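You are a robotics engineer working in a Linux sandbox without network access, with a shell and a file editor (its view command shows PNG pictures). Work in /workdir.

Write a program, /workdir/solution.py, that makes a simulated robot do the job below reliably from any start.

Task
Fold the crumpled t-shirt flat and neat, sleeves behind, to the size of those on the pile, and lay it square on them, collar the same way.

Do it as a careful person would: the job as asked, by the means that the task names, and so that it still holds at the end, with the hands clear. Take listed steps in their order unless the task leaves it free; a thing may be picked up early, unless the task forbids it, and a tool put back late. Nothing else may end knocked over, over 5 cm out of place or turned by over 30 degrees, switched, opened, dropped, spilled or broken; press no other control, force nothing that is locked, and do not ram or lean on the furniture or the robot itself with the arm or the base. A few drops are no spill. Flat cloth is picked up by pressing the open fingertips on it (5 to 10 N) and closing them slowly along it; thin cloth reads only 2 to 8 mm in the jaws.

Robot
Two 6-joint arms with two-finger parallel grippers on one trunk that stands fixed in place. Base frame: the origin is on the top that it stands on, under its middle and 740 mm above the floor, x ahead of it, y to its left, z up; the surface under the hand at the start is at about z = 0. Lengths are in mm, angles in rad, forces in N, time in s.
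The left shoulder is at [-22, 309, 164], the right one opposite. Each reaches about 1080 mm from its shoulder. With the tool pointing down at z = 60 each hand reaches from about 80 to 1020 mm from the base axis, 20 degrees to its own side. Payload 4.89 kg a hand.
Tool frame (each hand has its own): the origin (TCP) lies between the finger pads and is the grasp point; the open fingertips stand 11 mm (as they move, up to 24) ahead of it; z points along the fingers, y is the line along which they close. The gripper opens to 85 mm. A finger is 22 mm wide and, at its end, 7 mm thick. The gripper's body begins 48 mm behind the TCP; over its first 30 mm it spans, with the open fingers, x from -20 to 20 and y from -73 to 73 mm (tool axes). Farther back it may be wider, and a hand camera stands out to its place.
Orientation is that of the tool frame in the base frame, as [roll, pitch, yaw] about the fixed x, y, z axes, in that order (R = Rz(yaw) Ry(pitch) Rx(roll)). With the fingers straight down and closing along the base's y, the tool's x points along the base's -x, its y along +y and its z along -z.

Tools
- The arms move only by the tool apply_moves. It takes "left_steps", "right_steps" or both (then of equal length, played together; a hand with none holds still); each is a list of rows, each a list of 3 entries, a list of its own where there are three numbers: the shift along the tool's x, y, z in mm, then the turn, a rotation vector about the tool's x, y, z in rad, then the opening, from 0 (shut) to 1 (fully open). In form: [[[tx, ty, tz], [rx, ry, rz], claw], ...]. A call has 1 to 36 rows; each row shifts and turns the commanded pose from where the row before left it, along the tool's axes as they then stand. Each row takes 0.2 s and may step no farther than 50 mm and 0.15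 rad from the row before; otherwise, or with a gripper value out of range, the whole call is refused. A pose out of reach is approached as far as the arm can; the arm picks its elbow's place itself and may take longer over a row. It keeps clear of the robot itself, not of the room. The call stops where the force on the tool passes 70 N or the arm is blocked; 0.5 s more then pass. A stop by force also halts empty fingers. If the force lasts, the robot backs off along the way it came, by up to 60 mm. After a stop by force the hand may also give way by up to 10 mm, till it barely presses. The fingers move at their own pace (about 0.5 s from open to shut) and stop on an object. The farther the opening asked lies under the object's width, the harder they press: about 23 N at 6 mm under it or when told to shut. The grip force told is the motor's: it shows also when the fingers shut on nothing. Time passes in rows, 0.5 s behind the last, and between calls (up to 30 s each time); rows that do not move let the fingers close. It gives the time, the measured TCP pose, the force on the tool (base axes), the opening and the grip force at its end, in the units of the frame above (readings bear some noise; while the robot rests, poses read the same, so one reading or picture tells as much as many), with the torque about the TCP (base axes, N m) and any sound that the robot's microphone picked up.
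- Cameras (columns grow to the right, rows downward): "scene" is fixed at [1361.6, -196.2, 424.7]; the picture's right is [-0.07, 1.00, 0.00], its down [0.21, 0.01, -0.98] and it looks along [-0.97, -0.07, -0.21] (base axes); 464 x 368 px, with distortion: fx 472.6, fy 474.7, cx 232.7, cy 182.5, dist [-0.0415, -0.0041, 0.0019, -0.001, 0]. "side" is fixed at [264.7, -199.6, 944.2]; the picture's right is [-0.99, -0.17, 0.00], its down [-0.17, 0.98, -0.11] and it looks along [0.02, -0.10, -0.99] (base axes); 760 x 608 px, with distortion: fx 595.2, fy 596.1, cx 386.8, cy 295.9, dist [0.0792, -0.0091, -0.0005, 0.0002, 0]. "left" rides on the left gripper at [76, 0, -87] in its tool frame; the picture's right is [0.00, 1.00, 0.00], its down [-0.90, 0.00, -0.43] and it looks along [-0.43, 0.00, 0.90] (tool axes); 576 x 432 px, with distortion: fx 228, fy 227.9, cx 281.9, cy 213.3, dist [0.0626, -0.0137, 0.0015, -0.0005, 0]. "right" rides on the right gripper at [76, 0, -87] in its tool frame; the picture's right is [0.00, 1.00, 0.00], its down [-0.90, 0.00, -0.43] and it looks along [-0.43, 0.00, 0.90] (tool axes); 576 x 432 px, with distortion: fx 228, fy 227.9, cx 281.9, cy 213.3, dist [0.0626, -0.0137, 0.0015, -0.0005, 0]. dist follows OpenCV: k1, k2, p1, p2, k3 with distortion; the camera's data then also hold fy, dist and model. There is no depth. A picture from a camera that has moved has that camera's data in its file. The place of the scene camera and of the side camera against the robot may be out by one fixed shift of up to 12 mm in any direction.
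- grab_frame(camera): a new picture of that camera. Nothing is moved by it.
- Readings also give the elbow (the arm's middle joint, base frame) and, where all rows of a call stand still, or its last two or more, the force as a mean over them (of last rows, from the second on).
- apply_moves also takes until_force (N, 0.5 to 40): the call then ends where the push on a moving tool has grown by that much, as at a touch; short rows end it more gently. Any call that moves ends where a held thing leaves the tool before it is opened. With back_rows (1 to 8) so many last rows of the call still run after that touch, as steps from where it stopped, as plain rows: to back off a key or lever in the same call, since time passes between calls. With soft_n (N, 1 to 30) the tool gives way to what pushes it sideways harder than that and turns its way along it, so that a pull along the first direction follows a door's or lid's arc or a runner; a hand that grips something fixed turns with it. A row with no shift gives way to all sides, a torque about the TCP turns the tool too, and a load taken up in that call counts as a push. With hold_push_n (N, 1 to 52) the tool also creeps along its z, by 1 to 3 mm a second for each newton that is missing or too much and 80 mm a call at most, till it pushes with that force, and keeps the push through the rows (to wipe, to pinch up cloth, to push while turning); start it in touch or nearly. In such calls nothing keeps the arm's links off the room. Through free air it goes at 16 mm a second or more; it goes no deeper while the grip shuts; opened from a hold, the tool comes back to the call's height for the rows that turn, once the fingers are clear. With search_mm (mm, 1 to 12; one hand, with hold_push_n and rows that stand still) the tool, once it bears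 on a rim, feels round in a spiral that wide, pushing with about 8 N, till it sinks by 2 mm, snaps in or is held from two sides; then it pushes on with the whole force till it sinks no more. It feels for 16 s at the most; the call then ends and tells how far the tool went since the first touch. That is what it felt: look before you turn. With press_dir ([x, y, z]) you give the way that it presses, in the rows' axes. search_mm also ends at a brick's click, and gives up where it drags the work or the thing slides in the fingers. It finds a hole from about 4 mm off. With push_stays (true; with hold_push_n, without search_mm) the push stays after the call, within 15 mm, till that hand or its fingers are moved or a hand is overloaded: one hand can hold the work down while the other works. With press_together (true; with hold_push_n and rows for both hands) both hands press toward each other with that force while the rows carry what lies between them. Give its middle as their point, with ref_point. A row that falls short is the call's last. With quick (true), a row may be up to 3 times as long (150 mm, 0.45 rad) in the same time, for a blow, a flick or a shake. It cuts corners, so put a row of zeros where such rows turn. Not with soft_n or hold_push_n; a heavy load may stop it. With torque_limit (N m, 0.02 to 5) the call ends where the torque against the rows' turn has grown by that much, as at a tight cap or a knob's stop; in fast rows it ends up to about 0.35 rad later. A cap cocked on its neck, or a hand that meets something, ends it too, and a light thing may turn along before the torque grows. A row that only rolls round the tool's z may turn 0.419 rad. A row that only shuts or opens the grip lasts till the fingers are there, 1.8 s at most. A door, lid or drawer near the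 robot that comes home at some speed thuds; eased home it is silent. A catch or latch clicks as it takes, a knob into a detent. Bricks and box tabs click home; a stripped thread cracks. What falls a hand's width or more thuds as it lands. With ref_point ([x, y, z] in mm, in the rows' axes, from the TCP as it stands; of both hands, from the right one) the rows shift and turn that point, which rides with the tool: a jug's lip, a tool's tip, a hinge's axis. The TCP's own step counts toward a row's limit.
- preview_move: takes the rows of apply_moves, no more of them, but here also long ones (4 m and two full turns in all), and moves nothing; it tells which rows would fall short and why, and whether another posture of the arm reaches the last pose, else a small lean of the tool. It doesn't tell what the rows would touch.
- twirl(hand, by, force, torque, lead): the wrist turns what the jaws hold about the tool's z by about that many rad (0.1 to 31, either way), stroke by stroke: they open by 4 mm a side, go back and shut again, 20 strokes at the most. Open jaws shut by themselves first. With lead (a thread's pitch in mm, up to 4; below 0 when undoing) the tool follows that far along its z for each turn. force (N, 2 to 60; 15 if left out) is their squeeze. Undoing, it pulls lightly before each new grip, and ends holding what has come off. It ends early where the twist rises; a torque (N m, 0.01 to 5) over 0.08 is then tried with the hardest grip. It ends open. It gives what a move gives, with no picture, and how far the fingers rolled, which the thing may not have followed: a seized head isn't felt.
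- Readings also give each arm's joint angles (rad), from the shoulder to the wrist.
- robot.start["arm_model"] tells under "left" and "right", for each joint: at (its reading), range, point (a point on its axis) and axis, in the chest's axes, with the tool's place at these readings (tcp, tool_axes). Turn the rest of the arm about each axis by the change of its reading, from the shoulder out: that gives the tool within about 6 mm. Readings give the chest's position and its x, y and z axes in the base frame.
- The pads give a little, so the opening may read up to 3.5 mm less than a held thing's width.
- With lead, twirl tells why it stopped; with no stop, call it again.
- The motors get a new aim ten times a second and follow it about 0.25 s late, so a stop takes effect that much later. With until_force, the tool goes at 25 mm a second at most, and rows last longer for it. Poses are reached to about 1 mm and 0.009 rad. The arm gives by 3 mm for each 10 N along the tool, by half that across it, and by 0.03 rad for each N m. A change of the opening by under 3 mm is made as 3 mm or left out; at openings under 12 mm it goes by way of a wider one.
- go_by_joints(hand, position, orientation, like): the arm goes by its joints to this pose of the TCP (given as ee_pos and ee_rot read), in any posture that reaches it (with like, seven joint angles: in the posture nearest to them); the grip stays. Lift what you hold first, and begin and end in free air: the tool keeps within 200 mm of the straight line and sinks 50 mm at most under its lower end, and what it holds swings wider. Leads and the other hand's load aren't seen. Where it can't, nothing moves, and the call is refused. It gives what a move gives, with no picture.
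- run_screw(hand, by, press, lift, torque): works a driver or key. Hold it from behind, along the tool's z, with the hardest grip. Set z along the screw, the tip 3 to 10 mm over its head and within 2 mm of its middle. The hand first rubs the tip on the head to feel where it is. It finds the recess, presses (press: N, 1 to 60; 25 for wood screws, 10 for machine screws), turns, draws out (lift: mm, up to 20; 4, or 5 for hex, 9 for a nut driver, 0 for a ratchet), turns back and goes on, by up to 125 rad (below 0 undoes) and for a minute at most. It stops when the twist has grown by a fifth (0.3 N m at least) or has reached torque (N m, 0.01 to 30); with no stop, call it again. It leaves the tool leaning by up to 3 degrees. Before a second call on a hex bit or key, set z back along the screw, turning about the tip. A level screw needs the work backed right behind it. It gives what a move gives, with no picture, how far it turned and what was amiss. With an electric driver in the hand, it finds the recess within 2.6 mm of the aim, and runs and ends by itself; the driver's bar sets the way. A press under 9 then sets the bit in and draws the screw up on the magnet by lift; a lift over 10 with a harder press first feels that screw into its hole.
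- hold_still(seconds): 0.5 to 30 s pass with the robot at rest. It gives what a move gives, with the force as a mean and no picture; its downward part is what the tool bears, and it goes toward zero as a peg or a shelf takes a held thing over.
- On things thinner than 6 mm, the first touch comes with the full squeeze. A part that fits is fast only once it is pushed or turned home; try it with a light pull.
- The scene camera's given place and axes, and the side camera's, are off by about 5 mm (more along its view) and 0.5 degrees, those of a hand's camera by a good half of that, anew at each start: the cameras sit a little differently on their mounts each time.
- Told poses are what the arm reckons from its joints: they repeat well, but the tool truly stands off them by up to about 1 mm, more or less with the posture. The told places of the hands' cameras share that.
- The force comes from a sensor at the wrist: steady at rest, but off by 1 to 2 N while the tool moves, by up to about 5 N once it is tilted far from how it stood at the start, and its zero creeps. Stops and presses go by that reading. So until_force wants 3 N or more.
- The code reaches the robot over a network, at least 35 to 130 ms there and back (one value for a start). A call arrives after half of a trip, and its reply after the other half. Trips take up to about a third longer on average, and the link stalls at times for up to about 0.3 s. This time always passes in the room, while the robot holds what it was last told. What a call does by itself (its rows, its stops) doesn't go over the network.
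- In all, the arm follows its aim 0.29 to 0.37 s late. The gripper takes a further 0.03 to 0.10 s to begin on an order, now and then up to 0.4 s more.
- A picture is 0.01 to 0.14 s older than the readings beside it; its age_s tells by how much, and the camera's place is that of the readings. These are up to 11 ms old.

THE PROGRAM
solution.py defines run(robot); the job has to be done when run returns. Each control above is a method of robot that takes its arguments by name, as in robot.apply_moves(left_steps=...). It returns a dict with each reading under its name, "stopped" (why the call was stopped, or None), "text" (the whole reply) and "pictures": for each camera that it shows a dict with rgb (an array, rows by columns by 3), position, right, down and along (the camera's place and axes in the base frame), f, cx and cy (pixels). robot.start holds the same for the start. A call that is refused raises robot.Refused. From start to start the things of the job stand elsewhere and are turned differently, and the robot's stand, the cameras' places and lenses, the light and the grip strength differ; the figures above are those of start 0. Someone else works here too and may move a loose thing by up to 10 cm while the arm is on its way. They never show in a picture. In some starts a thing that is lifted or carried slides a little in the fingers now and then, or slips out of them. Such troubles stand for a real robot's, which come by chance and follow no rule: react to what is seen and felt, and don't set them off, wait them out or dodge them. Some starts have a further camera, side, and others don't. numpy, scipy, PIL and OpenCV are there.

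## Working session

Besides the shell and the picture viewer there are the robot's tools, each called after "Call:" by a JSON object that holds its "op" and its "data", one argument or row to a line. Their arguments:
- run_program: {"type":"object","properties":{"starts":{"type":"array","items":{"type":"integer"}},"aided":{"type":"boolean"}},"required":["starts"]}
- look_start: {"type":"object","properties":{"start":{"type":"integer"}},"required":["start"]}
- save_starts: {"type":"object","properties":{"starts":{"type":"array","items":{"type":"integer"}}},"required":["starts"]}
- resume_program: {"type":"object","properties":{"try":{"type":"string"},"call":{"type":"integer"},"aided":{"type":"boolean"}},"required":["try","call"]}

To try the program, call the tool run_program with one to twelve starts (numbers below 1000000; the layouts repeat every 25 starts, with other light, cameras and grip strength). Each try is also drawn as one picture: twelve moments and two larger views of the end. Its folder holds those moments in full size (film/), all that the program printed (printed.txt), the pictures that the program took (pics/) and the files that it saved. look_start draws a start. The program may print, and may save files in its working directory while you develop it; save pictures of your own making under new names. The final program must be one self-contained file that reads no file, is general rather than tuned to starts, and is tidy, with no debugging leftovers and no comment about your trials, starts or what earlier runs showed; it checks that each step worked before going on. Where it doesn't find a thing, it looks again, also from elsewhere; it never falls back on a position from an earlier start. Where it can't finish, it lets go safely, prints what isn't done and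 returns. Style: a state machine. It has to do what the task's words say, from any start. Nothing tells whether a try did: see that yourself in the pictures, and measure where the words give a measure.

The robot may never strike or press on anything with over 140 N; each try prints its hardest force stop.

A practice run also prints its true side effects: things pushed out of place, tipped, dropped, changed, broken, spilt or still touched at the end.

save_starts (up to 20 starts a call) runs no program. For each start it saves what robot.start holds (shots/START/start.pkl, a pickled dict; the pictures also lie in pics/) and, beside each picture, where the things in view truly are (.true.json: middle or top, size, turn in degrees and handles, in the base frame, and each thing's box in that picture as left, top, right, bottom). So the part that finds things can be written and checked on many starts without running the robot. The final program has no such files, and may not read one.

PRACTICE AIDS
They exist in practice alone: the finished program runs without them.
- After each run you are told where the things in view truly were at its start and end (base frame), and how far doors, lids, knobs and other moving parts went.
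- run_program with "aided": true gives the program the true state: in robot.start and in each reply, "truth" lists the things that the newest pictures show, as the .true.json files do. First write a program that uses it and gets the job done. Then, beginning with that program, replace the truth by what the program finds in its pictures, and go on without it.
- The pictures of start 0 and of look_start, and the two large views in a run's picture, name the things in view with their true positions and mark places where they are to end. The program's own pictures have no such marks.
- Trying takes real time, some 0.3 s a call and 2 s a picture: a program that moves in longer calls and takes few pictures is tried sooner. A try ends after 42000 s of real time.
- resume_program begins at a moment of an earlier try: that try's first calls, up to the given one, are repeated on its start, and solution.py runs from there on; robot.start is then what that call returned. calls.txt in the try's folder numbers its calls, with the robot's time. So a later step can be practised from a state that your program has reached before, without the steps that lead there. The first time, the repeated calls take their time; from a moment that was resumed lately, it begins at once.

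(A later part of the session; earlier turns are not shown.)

```bash
cd /workdir; ls; ls runs; cat runs/012_start12/calls.txt; wc -l src/*.py
```

```text
pics
runs
shots
solution.py
src
start0
tools
view
004_start0
005_start0
005_start1
005_start2
006_start0
007_start0
007_start1
007_start10
007_start11
007_start12
007_start2
007_start3
007_start4
007_start5
007_start6
007_start8
007_start9
008_start0
008_start1
008_start10
008_start11
008_start12
008_start2
008_start3
008_start4
008_start5
008_start6
008_start8
008_start9
009_start12
010_start8
011_start12
012_start12
1 1.7 s apply_moves
2 1.8 s grab_frame
3 1.9 s grab_frame
4 4.0 s apply_moves
5 8.3 s apply_moves
6 10.6 s apply_moves
7 10.7 s grab_frame
8 12.6 s apply_moves
9 12.7 s grab_frame
10 12.8 s grab_frame
11 15.5 s apply_moves
12 17.6 s apply_moves
13 19.8 s apply_moves
14 22.9 s apply_moves
15 27.1 s apply_moves
16 29.5 s apply_moves
17 29.6 s grab_frame
18 33.2 s apply_moves
19 38.9 s apply_moves
20 41.7 s apply_moves
21 43.0 s apply_moves
22 47.6 s apply_moves
23 48.7 s apply_moves
24 51.7 s apply_moves
25 51.9 s grab_frame
26 52.0 s grab_frame
27 55.6 s apply_moves
28 61.4 s apply_moves
29 64.3 s apply_moves
30 65.3 s apply_moves
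31 69.8 s apply_moves
32 70.9 s apply_moves
33 74.0 s apply_moves
34 74.1 s grab_frame
35 74.2 s grab_frame
36 77.5 s apply_moves
37 85.6 s apply_moves
38 89.3 s apply_moves
39 89.4 s grab_frame
40 89.5 s grab_frame
41 89.6 s grab_frame
42 90.7 s apply_moves
43 93.4 s apply_moves
44 93.5 s grab_frame
45 93.6 s grab_frame
46 94.7 s apply_moves
47 98.9 s apply_moves
48 106.8 s apply_moves
49 111.9 s apply_moves
50 112.0 s grab_frame
51 112.0 s grab_frame
52 112.1 s grab_frame
53 115.7 s apply_moves
54 115.8 s grab_frame
55 115.9 s grab_frame
56 116.0 s grab_frame
57 119.9 s apply_moves
58 120.0 s grab_frame
59 120.2 s grab_frame
60 120.3 s grab_frame
61 121.7 s apply_moves
62 125.7 s apply_moves
63 125.8 s grab_frame
64 125.9 s grab_frame
   59 src/base0.py
  348 src/core.py
  298 src/core_old.py
   93 src/dev.py
   16 src/e1.py
   34 src/e2.py
   18 src/e3.py
  104 src/e4.py
   26 src/e5.py
   25 src/e6.py
   29 src/e7.py
   35 src/e8.py
  444 src/job.py
  231 src/see.py
 1760 total
```

```bash
cd /workdir; cat src/core.py
```

```text
import math
from collections import namedtuple

import cv2
import numpy as np
from scipy.spatial.transform import Rotation

HANDS = ("left", "right")
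QUARTER = math.pi / 2
UP = np.array([0.0, 0.0, 1.0])


# ---------------------------------------------------------------- geometry

def unit(v):
    v = np.asarray(v, float)
    return v / max(np.linalg.norm(v), 1e-9)


def dist(a, b):
    return float(np.linalg.norm(np.asarray(a, float)[:2] - np.asarray(b, float)[:2]))


def heading(v):
    return math.atan2(v[1], v[0])


def direction(angle):
    return np.array([math.cos(angle), math.sin(angle)])


def wrap(angle, period=2 * math.pi):
    return (angle + period / 2) % period - period / 2


def tool_axes(pose):
    """A pose is x, y, z, yaw and the lean (x, y) of the fingers out of straight down."""
    lean = Rotation.from_rotvec([pose[5], -pose[4], 0.0])
    return (lean * Rotation.from_euler("z", pose[3])).as_matrix() @ np.diag([-1.0, 1.0, -1.0])


def pose_of(position, axes, near_yaw):
    z = axes[:, 2]
    lean = unit(z[:2]) * math.acos(np.clip(-z[2], -1, 1))
    upright = Rotation.from_rotvec([-lean[1], lean[0], 0.0]).as_matrix() @ axes
    yaw = near_yaw + wrap(heading(-upright[:, 0]) - near_yaw)
    return np.r_[position, yaw, lean]


def clearance(limbs, others):
    """The smallest gap between two sets of capsules."""
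    (a, ra), (b, rb) = ((np.concatenate([np.linspace(p, q, 9) for p, q, _ in group]),
                         np.repeat([radius for _, _, radius in group], 9)) for group in (limbs, others))
    return float((np.linalg.norm(a[:, None] - b, axis=2) - ra[:, None] - rb).min())


# ---------------------------------------------------------------- the robot

class Stopped(Exception):
    """A move ended early: the cloth slipped out, or an arm met something."""


class Arm:
    """The build of one arm, its readings, and the pose and opening that it was last told."""
    UPPER, FORE, LINK, OFFSET, WRIST = 425.0, 392.0, 100.0, 133.0, 242.0
    NEAREST, SPAN, BACK = 280.0, 790.0, -125.0
    LEANS = np.array([(x, y) for x in range(-36, 37) for y in range(-36, 37) if math.hypot(x, y) <= 36]) * 0.04

    def __init__(self, name, start):
        self.name = name
        self.base = np.array(start["arm_model"][name]["point"][0]) + start["chest position"]
        self.side = np.sign(self.base[1])
        self.opening, self.holding = 1.0, False
        self.read(start)
        self.pose = pose_of(self.position, self.turn, 0.0)

    def read(self, reply):
        self.position = np.array(reply[self.name + "_ee_pos"], float)
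        self.turn = Rotation.from_euler("xyz", reply[self.name + "_ee_rot"]).as_matrix()
        self.force = np.array(reply[self.name + "_contact_force"], float)
        self.width = reply[self.name + "_width"]

    def plane(self, wrist):
        """The heading of the arm's plane, and how far along it a wrist place lies."""
        x, y = wrist[..., 0] - self.base[0], wrist[..., 1] - self.base[1]
        radius = np.maximum(np.hypot(x, y), self.OFFSET + 1)
        return np.arctan2(y, x) + self.side * np.arcsin(self.OFFSET / radius), np.sqrt(radius ** 2 - self.OFFSET ** 2)

    def rise(self, far, high):
        """The upper arm's slope that brings the forearm's end so far out and up."""
        span = np.hypot(far, high)
        bend = (self.UPPER ** 2 + span ** 2 - self.FORE ** 2) / (2 * self.UPPER * span)
        return np.arctan2(high, far) + np.arccos(np.clip(bend, -1, 1))

    def limbs(self, pose=None):
        """The arm as capsules (end, end, radius), as it stands or at a pose."""
        tcp, (x, y, z) = (self.position, self.turn.T) if pose is None else (pose[:3], tool_axes(pose).T)
        base, wrist = self.base, tcp - self.WRIST * z
        ahead = np.r_[direction(self.plane(wrist)[0]), 0]
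        out = self.side * np.cross(ahead, UP)
        link = self.side * unit(np.cross(out, z))
        knee = wrist - self.OFFSET * out - self.LINK * link
        rise = self.rise((knee - base) @ ahead, knee[2] - base[2])
        elbow = base + self.UPPER * (math.cos(rise) * ahead + math.sin(rise) * UP)
        return [(base * [1, 1, 0], base + 20 * UP, 78), (base, base + 163 * out, 68),
                (base + 138 * out, elbow + 138 * out, 60), (elbow + 163 * out, elbow + 7 * out, 68),
                (elbow + 7 * out, knee + 7 * out, 50), (knee - 13 * out, knee + self.OFFSET * out, 52),
                (wrist - 120 * link, wrist, 52), (wrist - 25 * z, tcp - 90 * z, 52),
                (tcp - 90 * z + 76 * x, tcp - 90 * z, 30), (tcp - 60 * z - 45 * y, tcp - 60 * z + 45 * y, 32),
                (tcp - 60 * z, tcp + 10 * z, 15 + self.width / 2)]

    def reaches(self, place, leans, slack=0.0):
        """For each lean of the tool, whether the arm gets to the place clear of its own base."""
        angle = np.maximum(np.linalg.norm(leans, axis=-1), 1e-6)
        z = np.stack([leans[..., 0] * np.sin(angle) / angle, leans[..., 1] * np.sin(angle) / angle, -np.cos(angle)], -1)
        wrist = np.asarray(place, float) - self.WRIST * z
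        plane, far = self.plane(wrist)
        ahead = z[..., 0] * np.cos(plane) + z[..., 1] * np.sin(plane)
        outward = np.arctan2(ahead, -z[..., 2])
        knee = far - self.LINK * np.cos(outward), wrist[..., 2] - self.base[2] - self.LINK * np.sin(outward)
        elbow = self.base[0] + self.UPPER * np.cos(self.rise(*knee)) * np.cos(plane)
        nearest = self.NEAREST - np.interp(place[2], [300, 600], [0, 90])
        return ((np.hypot(far, self.OFFSET) > nearest - slack) & (np.hypot(*knee) < self.SPAN + slack)
                & (elbow > self.BACK - slack) & (np.hypot(ahead, z[..., 2]) > 0.45))

    def lean_for(self, place, along=None, prefer=(0.0, 0.0), slack=0.0):
        """The lean nearest to the preferred one, best along a given line, that reaches a place."""
        prefer = np.asarray(prefer, float)
        if self.reaches(place, prefer, slack):
            return prefer
        leans = self.LEANS[self.reaches(place, self.LEANS, slack)]
        if not len(leans):
            return unit(np.asarray(place[:2]) - self.base[:2]) * 1.2
        cost = np.linalg.norm(leans - prefer, axis=1)
        if along is not None:
            cost += 2.5 * np.abs((leans - prefer) @ [-along[1], along[0]])
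        return leans[np.argmin(cost)]

    def at(self, place, yaw=None, along=None, prefer=(0.0, 0.0)):
        return np.r_[place, self.pose[3] if yaw is None else yaw, self.lean_for(place, along, prefer)]

    def can_roll(self, pose):
        return abs(self.plane(pose[:3] - self.WRIST * tool_axes(pose)[:, 2])[0] - pose[3]) < 2.85

    def way(self, begin, end, count):
        """Evenly spaced poses from one to another, leaning where the straight way is out of reach."""
        poses = np.linspace(begin, end, count + 1)
        knots = np.linspace(begin, end, 7)
        if not all(self.reaches(knot[:3], knot[4:], 15.0) for knot in knots[1:-1]):
            for knot in knots[1:-1]:
                knot[4:] = self.lean_for(knot[:3], prefer=knot[4:], slack=5.0)
            for axis in (4, 5):
                poses[:, axis] = np.interp(np.linspace(0, 6, count + 1), range(7), knots[:, axis])
        return poses


class Rig:
    """Both arms: straight moves, the fingers and the hands' cameras."""

    def __init__(self, robot):
        self.robot = robot
        self.arm = {hand: Arm(hand, robot.start) for hand in HANDS}

    def __getitem__(self, hand):
        return self.arm[hand]

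    def play(self, rows, **options):
        """Runs one call; returns why it failed, if it did."""
        holders = [arm for arm in self.arm.values() if arm.holding and arm.opening == 0]
        reply = self.robot.apply_moves(**{hand + "_steps": r for hand, r in rows.items()}, **options)
        for arm in self.arm.values():
            arm.read(reply)
            arm.holding = arm.opening == 0 and arm.width > 1.15
        return reply["stopped"] or (None if all(arm.holding for arm in holders) else "the cloth slipped out")

    def resync(self, hands, always=False):
        for hand in hands:
            arm = self.arm[hand]
            if Rotation.from_matrix(arm.turn.T @ tool_axes(arm.pose)).magnitude() > 0.06:
                arm.pose = pose_of(arm.position, arm.turn, arm.pose[3])
            elif always or np.linalg.norm(arm.position - arm.pose[:3]) > 9:
                arm.pose = np.r_[arm.position, arm.pose[3:]]

    def tracks(self, paths, paces):
        """The poses of each row, the hands keeping step from one pose of their paths to the next."""
        track = {hand: [self.arm[hand].pose] for hand in paths}
        most = 0.27 if max(paces) > 50 else 0.12
        for k, pace in enumerate(paces):
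            ends = {hand: np.asarray(path[min(k, len(path) - 1)], float) for hand, path in paths.items()}
            least = max(np.linalg.norm((end - track[hand][-1])[:3]) / pace for hand, end in ends.items())
            for count in range(max(math.ceil(least), 1), 99):
                legs = {hand: self.arm[hand].way(track[hand][-1], end, count) for hand, end in ends.items()}
                steps = np.concatenate([np.diff(leg, axis=0) for leg in legs.values()])
                if np.hypot(steps[:, 3], np.linalg.norm(steps[:, 4:], axis=1)).max() < most:
                    break
            for hand, leg in legs.items():
                track[hand] += list(leg[1:])
        return track

    def room(self, paths):
        """The least gap between the two arms on their way through these poses."""
        track = self.tracks(paths, [60.0] * max(len(path) for path in paths.values()))
        count = len(next(iter(track.values())))
        limbs = [[arm.limbs(pose) for pose in track[hand][1:]] if hand in track else [arm.limbs()] * (count - 1)
                 for hand, arm in self.arm.items()]
        return min(map(clearance, *limbs))

    def move(self, paths, pace=48.0, opening=None, **options):
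        """Moves the hands together through their poses, at so many mm a row."""
        paces = np.broadcast_to(pace, max(len(path) for path in paths.values()))
        track, rows = self.tracks(paths, paces), {}
        for hand, poses in track.items():
            if opening is not None:
                self.arm[hand].opening = opening
            axes = [tool_axes(pose) for pose in poses]
            rows[hand] = [[(axes[i].T @ (poses[i + 1] - poses[i])[:3]).tolist(),
                           Rotation.from_matrix(axes[i].T @ axes[i + 1]).as_rotvec().tolist(), self.arm[hand].opening]
                          for i in range(len(poses) - 1)]
        if max(paces) > 50:
            options["quick"] = True
        for first in range(0, len(next(iter(rows.values()))), 36):
            stopped = self.play({hand: r[first:first + 36] for hand, r in rows.items()}, **options)
            for hand in paths:
                arm, poses = self.arm[hand], track[hand][first:first + 37]
                arm.pose = min(poses, key=lambda p: np.linalg.norm(p[:3] - arm.position)) if stopped else poses[-1]
            self.resync(paths, always=bool(stopped))
            if stopped:
                raise Stopped(stopped)

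    def fingers(self, hands, openings, **options):
        for hand in hands:
            self.arm[hand].opening = openings[-1]
        self.play({hand: [[[0, 0, 0], [0, 0, 0], float(opening)] for opening in openings] for hand in hands}, **options)
        self.resync(hands, always=bool(options))

    def picture(self, camera):
        return View(self.robot.grab_frame(camera=camera)["pictures"][camera], camera, self.arm)


# ---------------------------------------------------------------- pictures

class View:
    """One picture of a hand's camera, with what of it is hidden by the robot."""

    def __init__(self, picture, camera, arms):
        self.rgb = np.asarray(picture["rgb"])
        self.place = np.array(picture["position"], float)
        self.axes = np.array([picture[k] for k in ("right", "down", "along")], float)
        self.focal = np.array([picture["f"], picture.get("fy", picture["f"])], float)
        self.centre = np.array([picture["cx"], picture["cy"]], float)
        self.lens = list(picture.get("dist", [0.0] * 5))
        self.clear = np.ones(self.rgb.shape[:2], np.uint8)
        for hand, arm in arms.items():
            self.hide(arm.limbs()[:5] if hand == camera else arm.limbs())
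        tips = arms[camera].position + 27 * arms[camera].turn[:, 2] + 14 * arms[camera].turn[:, 0]
        self.clear[int(self.project(tips)[1]):] = 0

    def hide(self, limbs):
        circle = np.array([direction(a) for a in np.linspace(0, 2 * math.pi, 12, endpoint=False)])
        for a, b, radius in limbs:
            for ball in np.linspace(a, b, int(np.linalg.norm(b - a) / 25) + 2):
                ray = ball - self.place
                far = np.linalg.norm(ray)
                if far < 1.1 * radius:
                    continue
                side = unit(np.cross(ray, self.axes[0] + 0.01))
                ring = ball + circle @ [side, np.cross(unit(ray), side)] * radius / math.sqrt(1 - (radius / far) ** 2)
                u, v, ok = self.project(ring)
                if ok.sum() >= 3:
                    cv2.fillConvexPoly(self.clear, cv2.convexHull(np.c_[u, v][ok].astype(np.int32)), 0)

    def project(self, points):
        local = (np.asarray(points, np.float32) - self.place.astype(np.float32)) @ self.axes.T.astype(np.float32)
        depth = np.maximum(local[..., 2], 1.0)
        x, y = local[..., 0] / depth, local[..., 1] / depth
        r2 = np.minimum(x * x + y * y, 4.0)
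        k1, k2, p1, p2, k3 = self.lens
        gain = 1 + r2 * (k1 + r2 * (k2 + r2 * k3))
        u = (x * gain + 2 * p1 * x * y + p2 * (r2 + 2 * x * x)) * float(self.focal[0]) + float(self.centre[0])
        v = (y * gain + 2 * p2 * x * y + p1 * (r2 + 2 * y * y)) * float(self.focal[1]) + float(self.centre[1])
        return u, v, (local[..., 2] > 1) & (x * x + y * y < 36)


class Plan:
    """Pictures laid together as seen from straight above, at one height; colours are relative to the table's."""
    LOW, HIGH, CELL = np.array([-100.0, -1020.0]), (800.0, 620.0), 2.0

    def __init__(self, views, z=4.0):
        xs, ys = (np.arange(a, b, self.CELL, dtype=np.float32) for a, b in zip(self.LOW, self.HIGH))
        grid = np.stack(np.broadcast_arrays(xs[:, None], ys[None, :], np.float32(z)), -1)
        self.xy = grid[..., :2]
        best = np.zeros(grid.shape[:2], np.float32)
        self.colour = np.zeros(grid.shape, np.float32)
        for view in views:
            u, v, ok = view.project(grid)
            u, v = np.where(ok, u, -9).astype(np.float32), v.astype(np.float32)
            seen = cv2.remap(view.clear, u, v, cv2.INTER_NEAREST) > 0
            seen &= (u > 2) & (v > 2) & (u < view.rgb.shape[1] - 3) & (v < view.rgb.shape[0] - 3)
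            if seen.sum() < 500:
                continue
            colour = cv2.remap(cv2.GaussianBlur(view.rgb.astype(np.float32), (0, 0), 0.6) + 6, u, v, cv2.INTER_LINEAR)
            samples = colour[seen][::7]
            colour /= np.median(samples[samples.sum(1) >= np.percentile(samples.sum(1), 75)], axis=0)
            ray = grid - view.place.astype(np.float32)
            worth = seen * np.abs(ray[..., 2]) * 1e6 / np.einsum("ijk,ijk->ij", ray, ray) ** 1.5
            better = worth > best
            best[better], self.colour[better] = worth[better], colour[better]
        self.seen = best > 0
        self.tint = np.log((self.colour[..., 2] + 1e-3) / (self.colour[..., 0] + 1e-3))
        self.blue = cv2.morphologyEx((self.tint > 0.5).astype(np.uint8), cv2.MORPH_OPEN, disc(1))

    def places(self, pixels):
        return self.LOW + np.asarray(pixels, float).reshape(-1, 2)[:, ::-1] * self.CELL

    def pixels(self, places):
        return np.round((np.asarray(places, float).reshape(-1, 2) - self.LOW)[:, ::-1] / self.CELL).astype(np.int32)

    def sample(self, image, places):
        columns, rows = np.clip(self.pixels(places), 0, np.array(image.shape[1::-1]) - 1).T
        return image[rows, columns]

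    def front_edge(self):
        """How far ahead the table ends: where the share of table-coloured ground falls most."""
        table = self.seen & (np.abs(self.tint) < 0.17) & (self.colour[..., 1] > 0.62)
        share = table.sum(1) / np.maximum((self.seen & (self.blue == 0)).sum(1), 100)
        fall = np.convolve(share, [-1] * 4 + [1] * 4, "same") * (self.xy[:, 0, 0] > 300)
        return float(self.xy[np.argmax(fall), 0, 0] - self.CELL / 2)


def disc(radius):
    return cv2.getStructuringElement(cv2.MORPH_ELLIPSE, (2 * radius + 1, 2 * radius + 1))


def signed_distance(inside):
    """The distance to a mask's border in cells, below zero within it."""
    within, without = (cv2.distanceTransform(m.astype(np.uint8), cv2.DIST_L2, 5) for m in (inside > 0, inside == 0))
    return np.where(inside > 0, 0.5 - within, without - 0.5).astype(np.float32)


def patches(mask, least):
    """The mask's connected parts with their holes filled, the largest first."""
    contours = cv2.findContours(mask.astype(np.uint8), cv2.RETR_EXTERNAL, cv2.CHAIN_APPROX_NONE)[0]
    contours = sorted((c for c in contours if cv2.contourArea(c) * Plan.CELL ** 2 > least), key=cv2.contourArea)
    return [cv2.fillPoly(np.zeros(mask.shape, np.uint8), [c], 1) for c in contours[::-1]]


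def rim(mask):
    return max(cv2.findContours(mask, cv2.RETR_EXTERNAL, cv2.CHAIN_APPROX_NONE)[0], key=len)[:, 0]
```

```bash
cd /workdir; cat src/see.py
```

```text
class Outline:
    """A t-shirt's outline, flat or folded down to a size: u across from the middle, v down from the collar's tips."""
    LENGTH, HALF = 660.0, 236.0
    SIDE = np.array([(0, 17), (45, 12), (78, 0), (93, 18), (206, 68), (365, 185), (277, 307), (HALF, 283), (HALF, LENGTH)])
    CELL, LOW = 4.0, np.array([-1000.0, -700.0])
    AROUND = np.stack(np.meshgrid(*[[0, -1, 1]] * 3), -1).reshape(-1, 3) * [1 / 280, 1, 1]

    def __init__(self, width=None, length=LENGTH):
        side = self.SIDE if width is None else np.r_[self.SIDE[:4], [(width / 2, self.top(width / 2)), (width / 2, length)]]
        self.corners = np.r_[side, side[:0:-1] * [-1, 1]]
        inside = np.zeros((2000, 2000), np.uint8)
        cv2.fillPoly(inside, [np.round(self.corners - self.LOW).astype(np.int32)], 1)
        self.field = np.ascontiguousarray(signed_distance(inside)[::int(self.CELL), ::int(self.CELL)])

    def outside(self, u, v):
        """How far points lie outside the outline; below zero within it."""
        column, row = (((np.atleast_2d(w) - low) / self.CELL).astype(np.float32) for w, low in zip((u, v), self.LOW))
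        return cv2.remap(self.field, column, row, cv2.INTER_LINEAR, borderMode=cv2.BORDER_REPLICATE)

    @classmethod
    def top(cls, u):
        return float(np.interp(abs(u), cls.SIDE[:6, 0], cls.SIDE[:6, 1]))

    @staticmethod
    def material(poses, spots):
        """The (u, v) of spots; a pose is the shirt's turn and the (u, v) of the spots' origin."""
        turn, u, v = (np.reshape(poses, (-1, 3))[:, k, None].astype(np.float32) for k in range(3))
        a, b = np.asarray(spots, np.float32).reshape(-1, 2).T
        return u + b * np.cos(turn) + a * np.sin(turn), v + b * np.sin(turn) - a * np.cos(turn)

    @staticmethod
    def spots(pose, points):
        du, dv = (np.reshape(points, (-1, 2)) - pose[1:]).T
        return np.c_[du * math.sin(pose[0]) - dv * math.cos(pose[0]), du * math.cos(pose[0]) + dv * math.sin(pose[0])]

    def settle(self, pose, spots, weights, stiffness=0.0, steps=(8, 6, 4, 3, 2, 1, 1)):
        """The pose near a given one that best lays the outline on spots of a border."""
        first = pose
        for step in steps:
            tries = pose + self.AROUND * step
            costs = np.minimum(np.abs(self.outside(*self.material(tries, spots))), 10 + 2 * step) @ weights
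            pose = tries[np.argmin(costs / weights.sum() + stiffness * np.abs(tries - first) @ [280, 1, 1])]
        return pose


class Frame:
    """Axes on the table: a along a line, b to its right."""

    def __init__(self, origin, along):
        self.origin, self.along = np.asarray(origin, float), unit(along)
        self.across = self.along[::-1] * [1, -1]

    def local(self, places):
        return (np.reshape(places, (-1, 2)) - self.origin) @ np.array([self.along, self.across]).T

    def world(self, spots):
        return self.origin + np.reshape(spots, (-1, 2)) @ np.array([self.along, self.across])


class Sight:
    """What one look shows of the loose shirt: where it lies, and where the table is bare."""

    def __init__(self, plan, cloth, known):
        self.plan, self.cloth = plan, cloth
        self.bare = known & (1 - cloth)
        self.gap = signed_distance(cloth) * plan.CELL
        self.middle = plan.xy[cloth > 0].mean(0)
        self.rim = plan.places(rim(cloth))
        self.border = self.rim[plan.sample(cv2.erode(known | cloth, disc(3)), self.rim) > 0]
        self.area = float(cloth.sum()) * plan.CELL ** 2

    def depth(self, places):
        return -self.plan.sample(self.gap, places)

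    def inward(self, place, depth):
        """The nearest place that lies so deep within the cloth, and the way in."""
        deep = self.plan.xy[self.gap <= -min(depth, -self.gap.min())]
        grip = deep[np.argmin(np.linalg.norm(deep - place, axis=1))].astype(float)
        cloth = self.plan.xy[self.cloth > 0]
        return grip, heading(cloth[np.linalg.norm(cloth - grip, axis=1) < 90].mean(0) - place)

    def print_area(self, corners):
        """How much print shows on the cloth within some corners."""
        zone = cv2.fillConvexPoly(np.zeros_like(self.cloth), self.plan.pixels(corners), 1) > 0
        return float((zone & (self.gap < -8) & (self.plan.tint < 0.5) & self.plan.seen).sum()) * self.plan.CELL ** 2


FLAT = Outline()
Grip = namedtuple("Grip", "point place cost")


class Lay:
    """The outline fitted to a shirt that lies folded over once, along the line that it was held by."""
    MIRROR = np.array([[1, 1], [1, -1]])

    def __init__(self, sight, held, points=None):
        """held are the places where the hands let go, points the (u, v) that they held, if known."""
        self.sight, self.points = sight, None if points is None else np.abs(points)
        self.crease = self.find_crease(held)
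        sparse = np.zeros(sight.cloth.shape, bool)
        sparse[::18, ::18] = True
        groups = [sight.border[::max(1, len(sight.border) // 130)], sight.plan.xy[sparse & (sight.gap < -12)],
                  sight.plan.xy[sparse & (sight.bare > 0) & (sight.gap > 12) & (sight.gap < 170)]]
        groups = [spots[spots[:, 1] > 18] for spots in map(self.crease.local, groups)]
        self.kind = np.concatenate([np.full(len(spots), k) for k, spots in enumerate(groups)])
        self.spots = np.concatenate(groups)
        self.held = self.crease.local(held) * [1, 0]
        nearest = np.linalg.norm(self.spots[:, None] - self.held, axis=2).min(1)
        weights = np.interp(nearest, [100, 220], [0.3, 1.0]) * np.array([1.0, 0.5, 0.5])[self.kind]
        self.weights = (weights / max(weights[self.kind == 0].sum(), 1)).astype(np.float32)
        self.halves, self.misfit = self.search() if len(groups[0]) > 20 else (np.zeros((2, 3)), 9.0)

    def find_crease(self, held):
        crease = Frame(np.mean(held, axis=0), np.subtract(*held))
        for band in (70, 25, 10):
            a, b = crease.local(self.sight.border).T
            on = (np.abs(a) < dist(*held) / 2 - 50) & (np.abs(b) < band)
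            if on.sum() > 30:
                slope, offset = np.polyfit(a[on], b[on], 1)
                crease = Frame(crease.origin + offset * crease.across, crease.along + slope * crease.across)
        return crease

    def misfits(self, halves, cap, step=1):
        """How badly each pair of poses, for the half as it lies and the half folded over, explains the sight."""
        spots, kind = self.spots[::step], self.kind[::step]
        out = np.minimum(*(FLAT.outside(*FLAT.material(halves[:, k], spots * self.MIRROR[k])) for k in (0, 1)))
        wrong = np.maximum(out * (kind != 2), -out * (kind != 1))
        u, v = FLAT.material(halves.mean(1), self.held)
        off = FLAT.outside(u, v) if self.points is None else np.hypot(u - self.points[:, 0], v - self.points[:, 1]) - 15
        loose = np.clip(off - 30, 0, 100).sum(1)
        apart = np.abs(halves[:, 0] - halves[:, 1]) @ [280, 1, 1]
        return np.minimum(wrong, cap) @ self.weights[::step] * step / cap + loose / 400 + apart / 1000

    def search(self):
        grid = np.meshgrid(np.radians(np.arange(-180, 180, 6)), np.arange(0, 250, 25), np.arange(50, 660, 25))
        halves = np.stack(grid, -1).reshape(-1, 1, 3).repeat(2, axis=1)
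        halves = halves[np.argsort(self.misfits(halves, 45, 2))]
        moves = np.concatenate([Outline.AROUND[:, None] * np.array(which)[:, None] for which in ((1, 1), (1, 0), (0, 1))])
        for step, cap, keep in ((14, 40, 120), (12, 35, 100), (10, 30, 70), (8, 30, 50), (8, 25, 30), (6, 25, 20),
                                (6, 25, 12), (4, 25, 8), (4, 25, 5), (3, 25, 3), (2, 25, 2), (2, 25, 1), (1, 25, 1)):
            tries = halves[:keep, None] + moves * step
            costs = self.misfits(tries.reshape(-1, 2, 3), cap).reshape(len(tries), -1)
            halves = tries[range(len(tries)), costs.argmin(1)][np.argsort(costs.min(1))]
        return halves[0], float(costs.min())

    def half_of(self, point):
        return int(sum(FLAT.spots(pose, point)[0, 1] for pose in self.halves) < 0)

    def place(self, point):
        half = self.half_of(point)
        return self.crease.world(FLAT.spots(self.halves[half], point) * self.MIRROR[half])[0]

    def locate(self, point):
        """Where a point near the shirt's rim lies by the border round it, and how much of that border bears it out."""
        half = self.half_of(point)
        pose = self.halves[half]
        spots = self.crease.local(self.sight.border)
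        spots = spots[spots[:, 1] > 18] * self.MIRROR[half]
        weights = np.exp(-np.sum((spots - FLAT.spots(pose, point)) ** 2, axis=1) / 130 ** 2) + 1e-6
        centre = FLAT.spots(pose, point)[0]
        pose = FLAT.settle(np.r_[pose[0], point], spots - centre, weights, 0.06)
        support = (np.abs(FLAT.outside(*FLAT.material(pose, spots - centre))[0]) < 7) @ weights * Plan.CELL / 230
        return self.crease.world((FLAT.spots(pose, point) + centre) * self.MIRROR[half])[0], support

    def grip(self, point):
        """A pinch at a point of the shirt, if nothing but that part of it would be caught."""
        place, support = self.locate(point)
        a, b = self.crease.local(place)[0]
        other = 1 - self.half_of(point)
        clear = FLAT.outside(*FLAT.material(self.halves[other], [a, b] * self.MIRROR[other]))[0, 0]
        if b < 40 or clear < (-6 if point[1] < 200 else 14) or support < 0.35 or self.sight.depth(place)[0] < 4:
            return None
        return Grip(point, place, 60 * max(0.0, 0.7 - support) + 0.7 * max(0.0, 16 - clear))

    def end_grips(self):
        """Pinches at the two ends of the crease, where the hands let go."""
        points = np.array(FLAT.material(self.halves.mean(0), self.held))[:, 0].T
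        return [Grip(point, self.sight.inward(place, 12)[0], 90.0) for point, place in zip(points, self.crease.world(self.held))]

    def sleeve_is_right_of(self, shoulder):
        """Whether the sleeve lies to the right of a point on its shoulder, looking from the hem."""
        return (self.half_of(shoulder) == 0) == (shoulder[0] > 0)

    def crease_at(self, v):
        """How far from the shirt's middle the crease runs, at a height; the larger half counts."""
        turn, u, at = self.halves[int(self.halves[0, 1] > 0)]
        return abs(u - (v - at) * math.tan(turn))

    def lies_lengthwise(self):
        """Whether the crease runs down one side of the shirt, with the collar to the left."""
        return self.misfit < 0.35 and abs(wrap(self.halves[:, 0].mean())) < 0.25 and abs(self.halves[:, 1].mean()) > 80

    def far_side(self):
        return 1 if self.halves[:, 1].mean() < 0 else -1

    def face_up(self):
        side = self.far_side()
        return self.sight.print_area([self.place((side * u, v)) for u, v in ((-20, 120), (170, 120), (170, 300), (-20, 300))]) > 120


class Packet:
    """A folded shirt's silhouette: its size, and axes with a from the collar's tips to the far end."""

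    def __init__(self, sight, collar=None):
        middle, sides, angle = cv2.minAreaRect(sight.rim.astype(np.float32))
        along = direction(math.radians(angle) + (0 if sides[0] > sides[1] else QUARTER))
        ways = (along, -along) if collar is None else [along * -np.sign(along @ collar)]
        self.misfit, self.frame, self.width, self.length = min((self.fit(sight, middle, way) for way in ways), key=lambda f: f[0])
        a, b = self.frame.local(sight.border).T
        self.bulge = float(max(np.abs(b).max() - self.width / 2, a.max() - self.length, -a.min()))

    @staticmethod
    def fit(sight, middle, way):
        frame = Frame(middle, way)
        for _ in range(2):
            a, b = frame.local(sight.border).T
            lines = [np.polyfit(a[on], b[on], 1) for on in
                     ((side * b > 0.3 * np.ptp(b)) & (a > a.min() + 70) & (a < a.max() - 25) for side in (1, -1))]
            slope, offset = np.mean(lines, axis=0)
            frame = Frame(frame.origin + offset * frame.across, frame.along + slope * frame.across)
        width = float(lines[0][1] - lines[1][1])
        a, b = frame.local(sight.border).T
        top = a < a.min() + 70
        top &= np.abs(b) < width / 2 - 15
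        shoulders = np.median(a[top] - [Outline.top(u) for u in b[top]])
        length = float(np.median(a[(a > a.max() - 50) & (np.abs(b) < width / 2 - 25)]) - shoulders)
        frame = Frame(frame.origin + shoulders * frame.along, frame.along)
        a, b = frame.local(sight.border).T
        return float(np.abs(Outline(width, length).outside(b, a)).mean()), frame, width, length
```

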